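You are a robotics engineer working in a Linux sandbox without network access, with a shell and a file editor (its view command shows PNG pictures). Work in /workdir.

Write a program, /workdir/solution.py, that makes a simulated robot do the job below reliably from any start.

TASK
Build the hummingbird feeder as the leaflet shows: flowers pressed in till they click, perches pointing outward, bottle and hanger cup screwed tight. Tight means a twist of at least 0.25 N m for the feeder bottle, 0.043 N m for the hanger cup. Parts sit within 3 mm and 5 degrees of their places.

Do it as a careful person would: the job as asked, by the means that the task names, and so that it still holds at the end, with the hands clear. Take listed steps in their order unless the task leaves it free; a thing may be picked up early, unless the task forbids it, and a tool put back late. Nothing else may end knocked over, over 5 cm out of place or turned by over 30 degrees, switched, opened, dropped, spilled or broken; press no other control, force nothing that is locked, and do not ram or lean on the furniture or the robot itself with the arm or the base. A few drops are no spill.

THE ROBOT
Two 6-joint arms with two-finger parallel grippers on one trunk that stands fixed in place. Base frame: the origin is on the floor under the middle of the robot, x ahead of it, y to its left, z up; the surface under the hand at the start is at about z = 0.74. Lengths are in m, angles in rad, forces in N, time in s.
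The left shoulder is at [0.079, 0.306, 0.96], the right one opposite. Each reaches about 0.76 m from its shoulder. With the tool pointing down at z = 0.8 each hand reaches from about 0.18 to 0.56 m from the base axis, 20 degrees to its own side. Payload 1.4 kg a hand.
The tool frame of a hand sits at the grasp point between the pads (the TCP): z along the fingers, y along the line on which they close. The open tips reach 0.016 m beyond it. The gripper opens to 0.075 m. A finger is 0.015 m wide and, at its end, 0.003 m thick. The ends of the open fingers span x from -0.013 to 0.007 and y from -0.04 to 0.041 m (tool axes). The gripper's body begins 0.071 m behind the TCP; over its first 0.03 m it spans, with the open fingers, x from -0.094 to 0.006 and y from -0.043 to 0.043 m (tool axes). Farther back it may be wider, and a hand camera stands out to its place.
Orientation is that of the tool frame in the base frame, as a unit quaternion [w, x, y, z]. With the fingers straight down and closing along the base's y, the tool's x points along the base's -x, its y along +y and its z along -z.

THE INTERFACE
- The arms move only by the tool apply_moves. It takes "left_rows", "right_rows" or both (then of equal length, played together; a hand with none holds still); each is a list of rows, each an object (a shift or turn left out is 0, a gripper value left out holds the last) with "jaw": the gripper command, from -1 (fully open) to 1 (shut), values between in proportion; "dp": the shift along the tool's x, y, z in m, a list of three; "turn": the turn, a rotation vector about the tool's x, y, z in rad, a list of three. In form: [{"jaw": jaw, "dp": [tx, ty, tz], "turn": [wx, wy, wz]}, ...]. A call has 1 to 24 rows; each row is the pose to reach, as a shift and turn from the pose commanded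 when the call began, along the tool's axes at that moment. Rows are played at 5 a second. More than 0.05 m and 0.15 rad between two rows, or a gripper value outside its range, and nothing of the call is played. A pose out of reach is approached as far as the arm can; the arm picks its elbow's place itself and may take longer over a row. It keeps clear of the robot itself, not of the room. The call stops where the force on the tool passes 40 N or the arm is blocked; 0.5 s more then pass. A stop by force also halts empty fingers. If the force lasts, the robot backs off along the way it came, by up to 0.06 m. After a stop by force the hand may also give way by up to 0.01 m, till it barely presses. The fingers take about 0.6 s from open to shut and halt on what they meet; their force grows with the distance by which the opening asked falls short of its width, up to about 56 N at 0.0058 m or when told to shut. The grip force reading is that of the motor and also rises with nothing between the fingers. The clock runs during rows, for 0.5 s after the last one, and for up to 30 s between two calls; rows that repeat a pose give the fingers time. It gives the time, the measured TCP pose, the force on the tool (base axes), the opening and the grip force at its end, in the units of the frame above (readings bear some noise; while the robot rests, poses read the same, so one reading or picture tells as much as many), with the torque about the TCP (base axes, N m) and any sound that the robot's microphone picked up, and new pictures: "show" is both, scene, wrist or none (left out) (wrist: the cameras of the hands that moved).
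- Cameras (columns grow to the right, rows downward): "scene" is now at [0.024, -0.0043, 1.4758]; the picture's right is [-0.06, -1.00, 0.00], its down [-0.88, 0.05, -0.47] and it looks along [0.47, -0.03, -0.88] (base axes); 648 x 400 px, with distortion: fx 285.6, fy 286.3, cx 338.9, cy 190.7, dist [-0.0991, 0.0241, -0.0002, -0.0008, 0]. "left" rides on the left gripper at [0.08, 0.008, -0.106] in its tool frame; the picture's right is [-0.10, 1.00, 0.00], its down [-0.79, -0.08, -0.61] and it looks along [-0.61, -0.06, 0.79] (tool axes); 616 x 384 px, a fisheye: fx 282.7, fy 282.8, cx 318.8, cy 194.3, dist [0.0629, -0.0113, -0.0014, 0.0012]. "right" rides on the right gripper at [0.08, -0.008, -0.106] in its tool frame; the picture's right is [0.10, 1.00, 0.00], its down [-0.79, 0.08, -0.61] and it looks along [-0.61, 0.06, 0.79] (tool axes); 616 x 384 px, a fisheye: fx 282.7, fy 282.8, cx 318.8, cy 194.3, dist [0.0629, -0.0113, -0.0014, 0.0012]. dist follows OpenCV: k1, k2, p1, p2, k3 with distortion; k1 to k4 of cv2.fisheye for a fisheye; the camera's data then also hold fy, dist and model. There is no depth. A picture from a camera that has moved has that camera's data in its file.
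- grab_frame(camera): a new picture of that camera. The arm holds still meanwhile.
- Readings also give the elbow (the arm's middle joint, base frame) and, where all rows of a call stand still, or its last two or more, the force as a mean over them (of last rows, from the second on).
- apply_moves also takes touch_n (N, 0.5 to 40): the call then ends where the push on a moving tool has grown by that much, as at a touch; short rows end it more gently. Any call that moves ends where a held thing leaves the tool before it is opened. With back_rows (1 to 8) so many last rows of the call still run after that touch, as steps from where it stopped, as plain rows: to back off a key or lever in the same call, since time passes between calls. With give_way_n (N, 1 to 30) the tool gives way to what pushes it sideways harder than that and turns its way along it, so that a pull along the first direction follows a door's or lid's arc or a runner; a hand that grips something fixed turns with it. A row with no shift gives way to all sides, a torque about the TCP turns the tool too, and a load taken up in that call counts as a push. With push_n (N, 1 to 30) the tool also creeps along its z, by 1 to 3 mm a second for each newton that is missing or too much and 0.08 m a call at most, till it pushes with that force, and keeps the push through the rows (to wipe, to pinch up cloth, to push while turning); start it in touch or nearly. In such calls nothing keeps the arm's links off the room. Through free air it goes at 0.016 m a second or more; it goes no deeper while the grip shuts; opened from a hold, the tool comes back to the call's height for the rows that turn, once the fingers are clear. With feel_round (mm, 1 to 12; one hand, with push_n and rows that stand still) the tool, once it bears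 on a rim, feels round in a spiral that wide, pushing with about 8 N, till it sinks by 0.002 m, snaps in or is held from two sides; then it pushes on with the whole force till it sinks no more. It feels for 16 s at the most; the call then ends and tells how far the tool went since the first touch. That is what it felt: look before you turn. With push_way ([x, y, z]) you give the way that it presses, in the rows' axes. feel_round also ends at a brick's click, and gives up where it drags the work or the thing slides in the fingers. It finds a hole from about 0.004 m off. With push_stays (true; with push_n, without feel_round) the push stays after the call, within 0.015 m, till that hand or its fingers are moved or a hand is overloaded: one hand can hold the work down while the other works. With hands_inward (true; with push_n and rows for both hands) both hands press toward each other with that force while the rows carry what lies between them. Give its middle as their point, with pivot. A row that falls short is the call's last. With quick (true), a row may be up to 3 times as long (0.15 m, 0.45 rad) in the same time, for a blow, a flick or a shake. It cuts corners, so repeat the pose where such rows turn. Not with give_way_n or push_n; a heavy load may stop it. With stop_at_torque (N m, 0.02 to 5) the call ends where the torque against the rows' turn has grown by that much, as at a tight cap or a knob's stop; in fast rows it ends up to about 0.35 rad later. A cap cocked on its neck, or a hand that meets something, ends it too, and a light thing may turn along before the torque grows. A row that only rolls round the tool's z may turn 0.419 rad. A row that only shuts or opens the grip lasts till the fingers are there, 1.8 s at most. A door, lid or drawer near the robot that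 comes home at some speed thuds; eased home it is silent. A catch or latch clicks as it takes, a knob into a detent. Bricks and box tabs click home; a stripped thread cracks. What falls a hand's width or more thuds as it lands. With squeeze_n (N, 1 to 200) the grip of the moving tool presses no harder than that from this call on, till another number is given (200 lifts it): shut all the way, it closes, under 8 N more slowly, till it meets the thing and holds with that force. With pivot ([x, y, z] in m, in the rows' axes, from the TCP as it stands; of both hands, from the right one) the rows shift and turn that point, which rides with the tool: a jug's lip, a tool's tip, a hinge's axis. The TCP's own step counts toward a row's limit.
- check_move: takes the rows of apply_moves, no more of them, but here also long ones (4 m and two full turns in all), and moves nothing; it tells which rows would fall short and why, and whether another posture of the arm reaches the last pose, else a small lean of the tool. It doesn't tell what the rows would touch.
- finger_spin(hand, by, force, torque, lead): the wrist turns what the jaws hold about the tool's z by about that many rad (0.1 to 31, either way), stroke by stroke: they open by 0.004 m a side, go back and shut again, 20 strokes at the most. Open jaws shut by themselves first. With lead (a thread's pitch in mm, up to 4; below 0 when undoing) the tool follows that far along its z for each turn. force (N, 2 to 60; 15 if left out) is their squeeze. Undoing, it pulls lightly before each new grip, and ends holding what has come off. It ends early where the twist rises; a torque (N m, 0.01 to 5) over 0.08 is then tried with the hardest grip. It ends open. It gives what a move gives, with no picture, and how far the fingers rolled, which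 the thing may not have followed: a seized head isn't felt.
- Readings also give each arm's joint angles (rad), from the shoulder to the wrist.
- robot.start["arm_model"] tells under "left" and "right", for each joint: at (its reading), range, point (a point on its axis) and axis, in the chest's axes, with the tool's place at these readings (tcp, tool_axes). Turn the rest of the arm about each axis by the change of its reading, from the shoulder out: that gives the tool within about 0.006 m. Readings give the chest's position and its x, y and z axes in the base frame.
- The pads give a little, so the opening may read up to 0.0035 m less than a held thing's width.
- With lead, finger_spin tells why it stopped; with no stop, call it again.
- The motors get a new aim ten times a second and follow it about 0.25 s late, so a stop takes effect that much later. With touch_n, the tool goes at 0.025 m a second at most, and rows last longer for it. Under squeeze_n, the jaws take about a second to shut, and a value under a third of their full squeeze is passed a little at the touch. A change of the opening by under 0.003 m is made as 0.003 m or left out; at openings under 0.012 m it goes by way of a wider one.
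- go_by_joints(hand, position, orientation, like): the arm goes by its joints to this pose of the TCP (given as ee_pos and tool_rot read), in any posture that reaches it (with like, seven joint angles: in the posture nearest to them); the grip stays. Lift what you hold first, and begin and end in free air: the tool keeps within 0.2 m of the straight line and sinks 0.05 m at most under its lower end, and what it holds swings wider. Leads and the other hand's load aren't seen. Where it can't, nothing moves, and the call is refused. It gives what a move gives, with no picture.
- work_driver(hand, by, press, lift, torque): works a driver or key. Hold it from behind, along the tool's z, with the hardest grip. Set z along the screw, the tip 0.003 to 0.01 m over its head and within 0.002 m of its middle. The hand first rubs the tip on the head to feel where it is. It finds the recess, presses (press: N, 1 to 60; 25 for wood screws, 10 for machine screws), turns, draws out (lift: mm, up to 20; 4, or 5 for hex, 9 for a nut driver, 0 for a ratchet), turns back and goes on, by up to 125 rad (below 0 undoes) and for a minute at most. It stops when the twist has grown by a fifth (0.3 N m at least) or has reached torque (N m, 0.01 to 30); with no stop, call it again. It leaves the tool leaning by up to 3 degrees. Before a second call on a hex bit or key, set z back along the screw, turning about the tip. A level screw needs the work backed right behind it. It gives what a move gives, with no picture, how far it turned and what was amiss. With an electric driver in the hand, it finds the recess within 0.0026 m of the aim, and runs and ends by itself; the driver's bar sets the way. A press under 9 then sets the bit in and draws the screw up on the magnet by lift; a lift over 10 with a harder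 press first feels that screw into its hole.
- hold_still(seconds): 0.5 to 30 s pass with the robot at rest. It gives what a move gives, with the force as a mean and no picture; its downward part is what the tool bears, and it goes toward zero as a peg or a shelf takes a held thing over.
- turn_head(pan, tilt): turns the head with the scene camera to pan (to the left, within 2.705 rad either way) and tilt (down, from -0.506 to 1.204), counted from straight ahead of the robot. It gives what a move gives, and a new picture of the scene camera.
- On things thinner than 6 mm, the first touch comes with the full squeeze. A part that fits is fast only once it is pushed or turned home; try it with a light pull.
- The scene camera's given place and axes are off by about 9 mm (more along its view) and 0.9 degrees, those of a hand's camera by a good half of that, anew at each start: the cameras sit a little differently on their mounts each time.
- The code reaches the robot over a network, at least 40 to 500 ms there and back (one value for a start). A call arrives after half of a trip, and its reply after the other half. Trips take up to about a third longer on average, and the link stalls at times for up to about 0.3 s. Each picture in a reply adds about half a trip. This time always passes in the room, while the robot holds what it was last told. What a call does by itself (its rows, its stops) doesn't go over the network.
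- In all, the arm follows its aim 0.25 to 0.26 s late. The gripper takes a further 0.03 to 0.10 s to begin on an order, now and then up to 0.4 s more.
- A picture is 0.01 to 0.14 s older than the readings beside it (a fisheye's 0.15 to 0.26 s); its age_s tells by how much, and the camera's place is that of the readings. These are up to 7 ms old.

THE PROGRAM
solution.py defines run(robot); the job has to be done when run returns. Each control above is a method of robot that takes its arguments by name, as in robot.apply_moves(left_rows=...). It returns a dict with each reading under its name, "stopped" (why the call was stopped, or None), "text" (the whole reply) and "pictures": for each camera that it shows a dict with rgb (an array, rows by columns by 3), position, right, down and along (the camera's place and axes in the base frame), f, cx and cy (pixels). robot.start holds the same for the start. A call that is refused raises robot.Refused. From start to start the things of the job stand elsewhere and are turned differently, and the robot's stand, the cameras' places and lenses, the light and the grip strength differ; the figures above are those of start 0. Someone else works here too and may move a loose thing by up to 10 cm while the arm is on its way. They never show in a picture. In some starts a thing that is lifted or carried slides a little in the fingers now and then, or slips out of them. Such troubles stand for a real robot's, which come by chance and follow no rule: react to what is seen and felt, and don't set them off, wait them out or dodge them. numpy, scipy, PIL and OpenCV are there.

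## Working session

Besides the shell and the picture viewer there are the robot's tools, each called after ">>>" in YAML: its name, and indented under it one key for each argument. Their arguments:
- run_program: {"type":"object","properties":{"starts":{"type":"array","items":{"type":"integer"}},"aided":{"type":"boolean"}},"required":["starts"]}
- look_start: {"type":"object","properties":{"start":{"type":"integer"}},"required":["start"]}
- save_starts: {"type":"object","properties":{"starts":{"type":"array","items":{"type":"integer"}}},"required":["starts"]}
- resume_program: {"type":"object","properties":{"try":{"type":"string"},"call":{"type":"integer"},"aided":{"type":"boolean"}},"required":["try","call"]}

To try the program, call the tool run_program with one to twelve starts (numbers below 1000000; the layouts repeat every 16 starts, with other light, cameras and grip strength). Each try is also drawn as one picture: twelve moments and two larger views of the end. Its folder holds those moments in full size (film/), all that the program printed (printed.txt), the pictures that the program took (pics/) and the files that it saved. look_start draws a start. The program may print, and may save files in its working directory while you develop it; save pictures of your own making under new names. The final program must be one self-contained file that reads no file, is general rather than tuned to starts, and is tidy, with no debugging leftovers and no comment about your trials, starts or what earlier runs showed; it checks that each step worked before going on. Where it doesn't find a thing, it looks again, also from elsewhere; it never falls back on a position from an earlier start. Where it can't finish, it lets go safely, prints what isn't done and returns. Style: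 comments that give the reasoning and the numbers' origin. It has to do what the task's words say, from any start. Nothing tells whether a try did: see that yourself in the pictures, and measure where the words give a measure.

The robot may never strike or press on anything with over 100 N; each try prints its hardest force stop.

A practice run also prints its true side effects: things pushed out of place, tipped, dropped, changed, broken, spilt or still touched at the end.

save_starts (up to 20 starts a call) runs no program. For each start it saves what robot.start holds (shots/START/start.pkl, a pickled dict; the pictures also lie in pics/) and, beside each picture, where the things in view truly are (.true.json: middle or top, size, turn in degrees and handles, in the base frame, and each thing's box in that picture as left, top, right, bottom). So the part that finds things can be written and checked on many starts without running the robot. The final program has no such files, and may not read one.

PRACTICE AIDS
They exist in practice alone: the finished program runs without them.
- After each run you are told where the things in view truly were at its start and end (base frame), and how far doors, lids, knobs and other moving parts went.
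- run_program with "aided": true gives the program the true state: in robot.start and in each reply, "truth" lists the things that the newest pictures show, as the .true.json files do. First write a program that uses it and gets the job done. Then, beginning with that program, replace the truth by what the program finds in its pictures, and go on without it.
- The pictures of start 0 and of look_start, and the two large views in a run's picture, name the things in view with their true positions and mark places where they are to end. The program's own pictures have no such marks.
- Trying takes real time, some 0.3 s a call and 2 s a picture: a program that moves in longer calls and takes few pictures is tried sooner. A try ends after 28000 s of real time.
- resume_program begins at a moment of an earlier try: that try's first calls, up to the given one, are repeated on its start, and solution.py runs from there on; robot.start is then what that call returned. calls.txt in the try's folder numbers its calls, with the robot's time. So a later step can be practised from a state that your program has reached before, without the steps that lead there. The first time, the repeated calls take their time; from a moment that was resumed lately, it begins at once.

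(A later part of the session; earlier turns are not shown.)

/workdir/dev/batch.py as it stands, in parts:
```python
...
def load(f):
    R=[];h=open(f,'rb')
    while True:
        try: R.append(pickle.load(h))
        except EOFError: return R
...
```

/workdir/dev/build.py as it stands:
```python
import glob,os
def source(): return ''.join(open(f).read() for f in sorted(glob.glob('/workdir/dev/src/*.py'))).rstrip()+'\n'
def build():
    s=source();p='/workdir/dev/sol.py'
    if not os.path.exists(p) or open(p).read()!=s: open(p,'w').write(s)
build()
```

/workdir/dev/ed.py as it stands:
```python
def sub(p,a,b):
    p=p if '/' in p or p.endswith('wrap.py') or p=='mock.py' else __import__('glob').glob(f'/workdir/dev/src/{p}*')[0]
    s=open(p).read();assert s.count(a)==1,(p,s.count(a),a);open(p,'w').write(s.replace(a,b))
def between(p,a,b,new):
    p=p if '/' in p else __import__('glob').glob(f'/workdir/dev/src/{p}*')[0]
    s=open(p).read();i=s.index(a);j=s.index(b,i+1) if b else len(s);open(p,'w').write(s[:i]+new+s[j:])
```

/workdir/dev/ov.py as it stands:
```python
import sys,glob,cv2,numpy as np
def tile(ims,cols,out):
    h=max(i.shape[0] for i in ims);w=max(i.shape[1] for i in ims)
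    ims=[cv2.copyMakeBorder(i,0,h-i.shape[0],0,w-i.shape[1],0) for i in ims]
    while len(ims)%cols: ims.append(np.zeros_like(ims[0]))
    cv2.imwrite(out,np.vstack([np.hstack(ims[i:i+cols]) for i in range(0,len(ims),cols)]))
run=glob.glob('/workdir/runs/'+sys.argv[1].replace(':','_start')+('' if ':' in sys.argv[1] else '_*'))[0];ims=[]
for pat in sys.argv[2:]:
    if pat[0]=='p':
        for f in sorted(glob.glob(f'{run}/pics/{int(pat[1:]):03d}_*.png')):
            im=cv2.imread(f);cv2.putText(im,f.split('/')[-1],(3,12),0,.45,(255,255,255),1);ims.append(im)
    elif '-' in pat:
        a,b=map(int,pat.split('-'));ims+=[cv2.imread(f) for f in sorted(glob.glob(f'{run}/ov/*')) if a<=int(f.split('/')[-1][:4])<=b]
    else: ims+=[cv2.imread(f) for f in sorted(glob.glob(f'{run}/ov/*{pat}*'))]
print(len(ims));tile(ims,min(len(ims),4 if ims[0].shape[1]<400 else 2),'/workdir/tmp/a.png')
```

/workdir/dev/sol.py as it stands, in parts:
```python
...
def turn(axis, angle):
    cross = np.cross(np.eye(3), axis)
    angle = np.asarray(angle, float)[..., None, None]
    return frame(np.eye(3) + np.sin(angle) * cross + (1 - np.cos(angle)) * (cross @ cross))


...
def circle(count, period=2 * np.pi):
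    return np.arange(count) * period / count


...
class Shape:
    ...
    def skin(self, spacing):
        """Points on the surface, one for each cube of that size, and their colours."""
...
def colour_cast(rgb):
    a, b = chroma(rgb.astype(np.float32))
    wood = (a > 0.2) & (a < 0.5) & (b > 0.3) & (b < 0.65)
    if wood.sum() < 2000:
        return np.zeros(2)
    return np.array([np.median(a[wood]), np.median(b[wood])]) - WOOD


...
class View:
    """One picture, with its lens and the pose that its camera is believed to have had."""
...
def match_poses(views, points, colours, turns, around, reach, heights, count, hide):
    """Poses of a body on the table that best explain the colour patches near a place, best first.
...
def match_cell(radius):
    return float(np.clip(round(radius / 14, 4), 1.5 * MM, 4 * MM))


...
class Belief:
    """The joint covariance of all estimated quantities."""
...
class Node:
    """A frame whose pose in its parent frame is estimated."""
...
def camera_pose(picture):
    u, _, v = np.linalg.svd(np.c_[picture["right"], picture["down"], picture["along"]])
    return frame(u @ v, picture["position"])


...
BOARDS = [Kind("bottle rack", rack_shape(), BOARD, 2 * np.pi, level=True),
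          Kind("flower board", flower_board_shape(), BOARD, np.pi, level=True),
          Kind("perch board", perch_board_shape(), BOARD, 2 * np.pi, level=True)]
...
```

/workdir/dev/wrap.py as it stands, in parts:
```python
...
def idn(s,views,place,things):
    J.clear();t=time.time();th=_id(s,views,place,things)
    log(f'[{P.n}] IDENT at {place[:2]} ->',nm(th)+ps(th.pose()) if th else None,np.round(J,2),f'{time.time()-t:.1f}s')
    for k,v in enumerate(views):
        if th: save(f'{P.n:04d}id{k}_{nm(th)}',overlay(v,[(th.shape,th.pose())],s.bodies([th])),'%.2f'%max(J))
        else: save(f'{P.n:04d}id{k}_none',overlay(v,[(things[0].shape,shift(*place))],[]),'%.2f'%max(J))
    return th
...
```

```bash
cd /workdir; python - <<'E'
import sys;sys.path.insert(0,'dev')
from ed import *
sub('/workdir/dev/ov.py',"""        for f in sorted(glob.glob(f'{run}/pics/{int(pat[1:]):03d}_*.png')):
""","""        calls=[int(l.split()[0]) for l in open(run+'/calls.txt') if 'grab_frame' in l or 'turn_head' in l]
        fs=sorted((f for f in glob.glob(f'{run}/pics/*.png') if '/000_' not in f),key=lambda f:int(f.split('/')[-1].split('_')[0]));calls=calls[-len(fs):]
        for f in [f for c,f in zip(calls,fs) if c>=int(pat[1:])][:1]:
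""")
sub('wrap.py',"np.round(J,2),f'","np.round(sorted(J)[::-1][:6],2),f'")
E
for s in 8 12; do grep -E "fingers|IDENT|FAIL|Error|^   |CHECK" runs/013_start$s/log.txt | grep -v "n 0 rel"| cut -c1-175 ; done
```

```text
[7] fingers L sup 0.87 cam [-3.2 -1.8 0.5 mm 0.0 0.3 -0.1 deg]
[9] fingers L sup 0.65 cam [-0.7 -0.1 -0.1 mm -0.1 0.3 -0.0 deg]
[12] fingers L sup 0.59 cam [-0.1 0.0 -0.1 mm -0.0 0.0 -0.0 deg]
[22] fingers R sup 0.84 cam [1.2 -1.8 9.6 mm -0.2 -0.7 -0.3 deg]
[24] fingers R sup 0.57 cam [-0.6 0.0 -0.1 mm -0.0 0.2 -0.1 deg]
[28] fingers R sup 0.69 cam [0.2 -0.1 -0.1 mm -0.1 -0.1 -0.0 deg]
[33] CHECKPOINT cal t=82 cpu=7
[41] IDENT at [0.275 0.166] -> cover(263.6 173.2 0.1 | yaw 64.9 tilt 0.1) [0.79 0.62 0.79 0.61 0.79 0.62 0.09 0.04 0.11 0.08 0.03 0.06 0.08 0.05 0.1  0.08 0.07 0.09] 1.8s
[49] IDENT at [ 0.218 -0.188] -> bottle(175.3 -248.7 32.0 | yaw 177.1 tilt 89.9) [0.82 0.73 0.22 0.28 0.16 0.24 0.74 0.83 0.83 0.73 0.14 0.1 ] 1.2s
[53] IDENT at [ 0.296 -0.224] -> None [0.32 0.24 0.21 0.37 0.32 0.18 0.37 0.17 0.25 0.21 0.23 0.22] 2.0s
[57] IDENT at [0.338 0.193] -> None [0.06 0.04 0.06 0.04 0.06 0.04 0.03 0.06 0.05 0.02 0.03 0.03] 2.1s
[62] IDENT at [0.302 0.268] -> flower8(284.5 262.7 -1.5 | yaw 1.1 tilt 3.0) [0.88 0.44 0.45 0.84 0.42 0.39 0.41 0.4  0.48 0.49 0.88 0.24] 0.8s
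[67] IDENT at [0.356 0.196] -> flower6(336.3 191.9 24.2 | yaw 79.6 tilt 179.5) [0.82 0.8  0.57 0.46 0.82 0.45 0.8  0.47 0.82 0.82 0.57 0.46] 1.1s
[74] IDENT at [0.212 0.076] -> flower4(184.8 76.7 -1.6 | yaw 162.9 tilt 0.9) [0.85 0.85 0.85 0.85 0.46 0.51 0.43 0.48 0.86 0.33 0.85 0.85] 0.8s
[82] IDENT at [ 0.419 -0.182] -> perch9(362.3 -172.5 8.0 | yaw -14.1 tilt 11.9) [0.83 0.28 0.84 0.82 0.82 0.3  0.26 0.32 0.23 0.22 0.22 0.83] 3.0s
[87] IDENT at [ 0.431 -0.269] -> None [0.45 0.23 0.19 0.5  0.51 0.25 0.22 0.3  0.26 0.23 0.16 0.23] 2.4s
[92] IDENT at [ 0.278 -0.419] -> perch7(229.2 -420.0 1.1 | yaw 47.5 tilt 35.5) [0.47 0.74 0.19 0.23 0.47 0.48 0.29 0.29 0.2  0.74 0.19 0.22] 2.4s
[97] IDENT at [ 0.443 -0.341] -> perchB(399.5 -271.4 -0.8 | yaw -79.4 tilt 0.1) [0.19 0.14 0.12 0.13 0.41 0.45 0.18 0.16 0.05 0.11 0.42 0.1  0.22 0.23 0.14 0.19 0.58 0.65] 2.2
[101] IDENT at [0.398 0.175] -> flowerB(387.4 234.5 -1.8 | yaw 84.2 tilt 0.1) [0.33 0.34 0.34 0.33 0.33 0.34 0.65 0.13 0.64 0.13 0.64 0.1 ] 2.6s
[105] IDENT at [ 0.263 -0.284] -> bottleB(240.5 -214.4 -0.3 | yaw -100.6 tilt 0.0) [0.73 0.6  0.73 0.61 0.61 0.73] 1.2s
[113] IDENT at [ 0.257 -0.221] -> cup(275.5 -204.1 30.8 | yaw -58.8 tilt 90.2) [0.68 0.64 0.37 0.25 0.69 0.65 0.34 0.19 0.14 0.19 0.36 0.17] 2.2s
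[117] IDENT at [ 0.407 -0.269] -> perch5(370.6 -253.5 7.8 | yaw -15.9 tilt 10.1) [0.81 0.41 0.83 0.81 0.82 0.27 0.79 0.26 0.82 0.28 0.25 0.13] 2.9s
[117] CHECKPOINT survey t=290 cpu=39
   basin (364.6 -0.1 0.5 | yaw 54.3 tilt 0.1) mid [0.369 0.007 0.76 ]
   cover (265.1 171.5 0.4 | yaw 65.1 tilt 0.1) mid [0.265 0.171 0.749]
   bottle (175.5 -250.5 31.5 | yaw -179.2 tilt 90.1) mid [ 0.178 -0.177  0.771]
   cup (275.5 -204.3 30.7 | yaw -59.0 tilt 90.1) mid [ 0.251 -0.219  0.771]
   flower4 (185.0 76.4 -1.2 | yaw 162.9 tilt 0.9) mid [0.185 0.077 0.751]
   perch5 (370.6 -253.5 7.8 | yaw -15.9 tilt 10.1) mid [ 0.387 -0.258  0.762]
   flower6 (336.5 192.0 25.0 | yaw 79.3 tilt 179.2) mid [0.337 0.192 0.753]
   perch7 (228.4 -419.2 3.1 | yaw 47.5 tilt 36.0) mid [ 0.243 -0.403  0.748]
   flower8 (284.8 263.1 0.2 | yaw 1.8 tilt 1.4) mid [0.285 0.263 0.752]
   perch9 (362.7 -172.8 8.3 | yaw -13.9 tilt 11.5) mid [ 0.38  -0.177  0.762]
   bottleB (240.6 -214.3 -0.2 | yaw -100.7 tilt 0.0) mid [ 0.241 -0.214  0.755]
   flowerB (387.4 234.6 -1.8 | yaw 84.3 tilt 0.1) mid [0.387 0.235 0.75 ]
   perchB (399.2 -271.3 -0.4 | yaw -79.5 tilt 0.1) mid [ 0.399 -0.271  0.754]
[7] fingers L sup 0.93 cam [2.6 1.4 -1.3 mm -0.4 -0.1 0.1 deg]
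[10] fingers L sup 0.71 cam [-0.3 -0.2 -0.0 mm -0.1 0.1 -0.0 deg]
[13] fingers L sup 0.92 cam [-0.1 0.1 -0.1 mm 0.0 0.0 -0.0 deg]
[23] fingers R sup 0.81 cam [0.4 -3.1 -2.6 mm -0.4 -0.1 0.1 deg]
[26] fingers R sup 0.52 cam [0.0 0.0 0.0 mm 0.0 0.0 0.0 deg]
[28] fingers R sup 0.41 cam [0.0 0.0 0.0 mm 0.0 0.0 0.0 deg]
[31] fingers R sup 0.69 cam [-0.1 -0.1 -0.1 mm -0.0 0.0 0.0 deg]
[33] fingers R sup 0.71 cam [0.0 -0.0 -0.0 mm -0.0 -0.0 -0.0 deg]
[33] CHECKPOINT cal t=90 cpu=7
[41] IDENT at [0.456 0.13 ] -> cover(486.8 149.5 -0.1 | yaw 54.8 tilt 0.0) [0.85 0.68 0.85 0.68 0.85 0.68 0.13 0.12 0.14 0.08 0.08 0.11 0.07 0.12 0.06 0.08 0.07 0.06] 2.2s
[47] IDENT at [ 0.366 -0.197] -> bottle(397.9 -269.2 28.5 | yaw -167.4 tilt 90.2) [0.61 0.56 0.34 0.3  0.61 0.54 0.28 0.34 0.14 0.2  0.09 0.09] 1.6s
[52] IDENT at [ 0.513 -0.293] -> cup(523.5 -299.0 28.1 | yaw -176.2 tilt 89.4) [0.74 0.73 0.37 0.38 0.33 0.3  0.28 0.34 0.7  0.74 0.58 0.34] 2.1s
[57] IDENT at [0.522 0.241] -> flower8(535.2 258.4 -2.2 | yaw 145.9 tilt 1.5) [0.87 0.88 0.87 0.52 0.47 0.35 0.38 0.46 0.36 0.87 0.42 0.42] 0.9s
[62] IDENT at [0.471 0.244] -> flower6(484.9 260.4 -1.7 | yaw 16.1 tilt 0.7) [0.56 0.9  0.9  0.58 0.5  0.9  0.56 0.5  0.37 0.33 0.5  0.44] 0.8s
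[68] IDENT at [0.375 0.052] -> flower4(384.6 62.2 -1.6 | yaw -170.4 tilt 0.6) [0.88 0.89 0.89 0.88 0.55 0.51 0.51 0.89 0.89 0.88 0.34 0.5 ] 0.8s
[73] IDENT at [ 0.627 -0.395] -> perch9(634.8 -402.6 18.4 | yaw 83.1 tilt 109.9) [0.88 0.28 0.19 0.38 0.88 0.39 0.22 0.13 0.47 0.25 0.36 0.19] 2.4s
[78] IDENT at [ 0.447 -0.416] -> perch7(447.1 -404.8 -1.7 | yaw -7.8 tilt 36.6) [0.88 0.4  0.55 0.58 0.36 0.87 0.89 0.23 0.79 0.57 0.26 0.36] 2.7s
[86] IDENT at [ 0.417 -0.038] -> perch5(453.9 -24.7 1.5 | yaw -173.2 tilt 35.8) [0.81 0.56 0.57 0.75 0.8  0.57 0.79 0.49 0.46 0.57 0.75 0.8 ] 2.7s
[94] IDENT at [0.579 0.169] -> flowerB(607.6 253.4 -1.3 | yaw 90.6 tilt 0.0) [0.58 0.57 0.58 0.57 0.58 0.57 0.76 0.21 0.77 0.21 0.76 0.21 0.28 0.27 0.34 0.4  0.36 0.44] 3.4s
[99] IDENT at [ 0.579 -0.359] -> perchB(606.3 -293.0 -1.0 | yaw -89.5 tilt 0.0) [0.12 0.15 0.11 0.13 0.18 0.21 0.85 0.69 0.85 0.69 0.11 0.1 ] 2.0s
[103] IDENT at [0.282 0.256] -> None [0.28 0.23 0.28 0.25 0.17 0.21] 0.8s
[107] IDENT at [ 0.456 -0.299] -> bottleB(541.5 -268.4 0.0 | yaw -165.1 tilt 0.0) [0.43 0.39 0.15 0.14 0.39 0.41] 1.0s
[107] CHECKPOINT survey t=287 cpu=34
   basin (590.9 -15.2 0.1 | yaw 58.4 tilt 0.0) mid [ 0.595 -0.008  0.76 ]
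   cover (486.5 150.5 -0.1 | yaw 54.6 tilt 0.1) mid [0.486 0.15  0.749]
   bottle (399.4 -268.1 27.5 | yaw -167.5 tilt 90.2) mid [ 0.385 -0.196  0.767]
   cup (525.8 -298.1 30.0 | yaw -173.2 tilt 89.7) mid [ 0.519 -0.27   0.77 ]
   flower4 (384.5 62.6 -0.9 | yaw -170.2 tilt 0.6) mid [0.385 0.063 0.751]
   perch5 (454.0 -23.9 1.5 | yaw -173.3 tilt 35.9) mid [ 0.432 -0.026  0.747]
   flower6 (485.1 261.4 -1.2 | yaw 16.1 tilt 0.6) mid [0.485 0.261 0.751]
   perch7 (447.3 -408.6 1.4 | yaw -8.0 tilt 36.2) mid [ 0.469 -0.412  0.747]
   flower8 (535.2 258.2 -0.0 | yaw 146.2 tilt 1.3) mid [0.535 0.258 0.752]
   perch9 (634.7 -402.7 18.7 | yaw 83.1 tilt 109.7) mid [ 0.652 -0.389  0.756]
   bottleB (541.5 -268.4 0.0 | yaw -165.1 tilt 0.0) mid [ 0.542 -0.268  0.755]
   flowerB (607.6 253.9 -1.2 | yaw 90.7 tilt 0.1) mid [0.608 0.254 0.75 ]
   perchB (606.5 -293.4 -0.9 | yaw -89.6 tilt 0.0) mid [ 0.607 -0.293  0.753]Traceback (most recent call last):
  File "<stdin>", line 8, in <module>
  File "/workdir/dev/ed.py", line 3, in sub
    s=open(p).read();assert s.count(a)==1,(p,s.count(a),a);open(p,'w').write(s.replace(a,b))
      ~~~~^^^
FileNotFoundError: [Errno 2] No such file or directory: 'wrap.py'
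```

```bash
cd /workdir; sed -i "s|    p=p if '/' in p or p.endswith('wrap.py') or p=='mock.py' else|    p=p if '/' in p else '/workdir/dev/'+p if p.endswith('.py') else|" dev/ed.py; python - <<'E'
import sys;sys.path.insert(0,'dev')
from ed import *
sub('wrap.py',"np.round(J,2),f'","np.round(sorted(J)[::-1][:6],2),f'")
import glob,cv2,numpy as np
fs=sorted(glob.glob('runs/013_start8/pics/*scene.png'));print(fs)
ims=[cv2.resize(cv2.imread(f)[50:260,300:620],None,fx=1.4,fy=1.4) for f in fs[1:]]
cv2.imwrite('tmp/a.png',np.hstack(ims))
E
tail -3 runs/013_start8/log.txt; python dev/ov.py 013:12 0107id >/dev/null; cp tmp/a.png tmp/b.png; python - <<'E'
import glob,cv2,numpy as np
fs=sorted(glob.glob('/workdir/runs/013_start8/pics/*scene.png'))
ims=[cv2.resize(cv2.imread(f)[50:260,300:620],None,fx=1.4,fy=1.4) for f in fs[1:]]
b=cv2.imread('/workdir/tmp/b.png');a=np.hstack(ims);b=cv2.copyMakeBorder(b,0,0,0,a.shape[1]-b.shape[1],0)
cv2.imwrite('/workdir/tmp/a.png',np.vstack([a,b]))
E
```

```text
['runs/013_start8/pics/000_scene.png', 'runs/013_start8/pics/005_scene.png', 'runs/013_start8/pics/047_scene.png']
   perchB (399.2 -271.3 -0.4 | yaw -79.5 tilt 0.1) mid [ 0.399 -0.271  0.754]
0.19600000000000006 [0.416 0.416 0.416 0.496 0.496 0.496 0.5   0.5   0.496 0.496 0.496 0.496 0.496 0.496 0.496 0.492 0.492 0.492 0.492 0.492 0.492 0.492 0.492 0.488 0.488 0.488 0.488 0.488 0.488 0.488 0.488 0.488 0.488
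 0.488 0.464 0.464 0.464 0.456 0.456 0.456 0.456 0.464 0.468 0.468 0.468 0.468 0.468 0.468 0.468 0.468 0.468 0.468 0.468 0.468 0.496 0.496 0.496 0.496 0.536 0.58  0.62  0.664 0.704 0.744 0.788]
```

View /workdir/tmp/a.png

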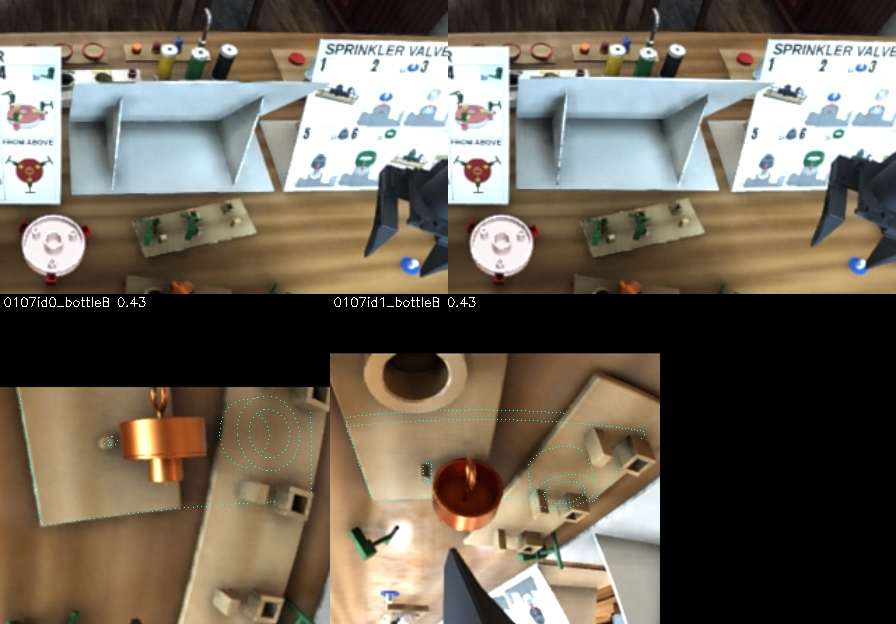

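```bash
cd /workdir/dev; cat > t3.py <<'E'
import build,pickle,json,time,glob
from sol import *
np.set_printoptions(precision=3,suppress=True,linewidth=200)
for s in (16,17,18,19,20,22,24,25):
    p=pickle.load(open(f'/workdir/runs/009_start{s}/data.pkl','rb'))['pics'][-1]['pic']
    v=View(p,Node(Belief(),None,camera_pose(p),np.zeros(6)),colour_cast(p['rgb']))
    tr={t['name']:t for t in json.load(open(f'/workdir/shots/{s%16}/pics/000_scene.true.json'))['things']}
    o=[]
    for k in BOARDS:
        pts,col=k.shape.skin(0.7*match_cell(k.shape.radius));t=time.time()
        Ps=match_poses([v],pts,col,turn(Z,circle(30,np.pi)),np.array([.4,-.1]),.45,(0,),3,np.zeros((0,3)))
        o.append(f"{k.name[:6]} {tr.get(k.name,{}).get('centre',[0,0])[:2]} "+' '.join(f'({P[0,3]:.2f},{P[1,3]:.2f})' for P in Ps))
    print(s,' | '.join(o),'%.1f'%(time.time()-t))
E
OMP_NUM_THREADS=1 python t3.py
```

```text
16 bottle [0.43, -0.26] (0.44,-0.26) (0.50,-0.31) (0.50,-0.31) | flower [0.559, 0.215] (0.56,-0.33) (0.50,-0.34) (0.57,-0.37) | perch  [0.555, -0.33] (0.56,-0.33) (0.50,-0.29) (0.50,-0.34) 0.1
17 bottle [0.358, -0.231] (0.37,-0.24) (0.52,-0.36) (0.52,-0.36) | flower [0.512, 0.223] (0.51,-0.33) (0.38,-0.23) (0.52,-0.34) | perch  [0.505, -0.33] (0.52,-0.34) (0.52,-0.34) (0.52,-0.41) 0.1
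18 bottle [0.451, -0.247] (0.45,-0.25) (0.59,-0.31) (0.63,-0.32) | flower [0.602, 0.247] (0.60,0.25) (0.49,-0.34) (0.64,-0.48) | perch  [0.618, -0.313] (0.61,0.25) (0.63,-0.34) (0.57,-0.30) 0.1
19 bottle [0.444, -0.304] (0.43,-0.33) (0.49,-0.38) (0.49,-0.38) | flower [0.568, 0.176] (0.56,0.14) (0.49,-0.40) (0.49,-0.35) | perch  [0.568, -0.368] (0.56,-0.40) (0.49,-0.40) (0.50,-0.35) 0.1
20 bottle [0.48, -0.26] (0.60,-0.33) (0.54,-0.29) (0.52,-0.31) | flower [0.61, 0.19] (0.61,0.21) (0.54,-0.32) (0.54,-0.31) | perch  [0.605, -0.33] (0.60,-0.31) (0.54,-0.32) (0.54,-0.26) 0.1
22 bottle [0.33, -0.26] (0.45,-0.34) (0.38,-0.30) (0.38,-0.35) | flower [0.462, 0.191] (0.44,-0.32) (0.38,-0.35) (0.39,-0.30) | perch  [0.455, -0.33] (0.44,-0.32) (0.38,-0.34) (0.44,-0.32) 0.1
24 bottle [0.25, -0.21] (0.59,-0.04) (0.59,-0.05) (0.85,-0.13) | flower [0.385, 0.239] (0.39,-0.25) (0.60,-0.04) (0.59,-0.07) | perch  [0.404, -0.266] (0.39,-0.25) (0.60,-0.05) (0.84,-0.19) 0.1
25 bottle [0.28, -0.31] (0.40,-0.38) (0.40,-0.38) (0.33,-0.36) | flower [0.41, 0.14] (0.40,0.14) (0.41,-0.36) (0.38,-0.39) | perch  [0.405, -0.362] (0.40,-0.36) (0.34,-0.40) (0.40,-0.36) 0.1
```

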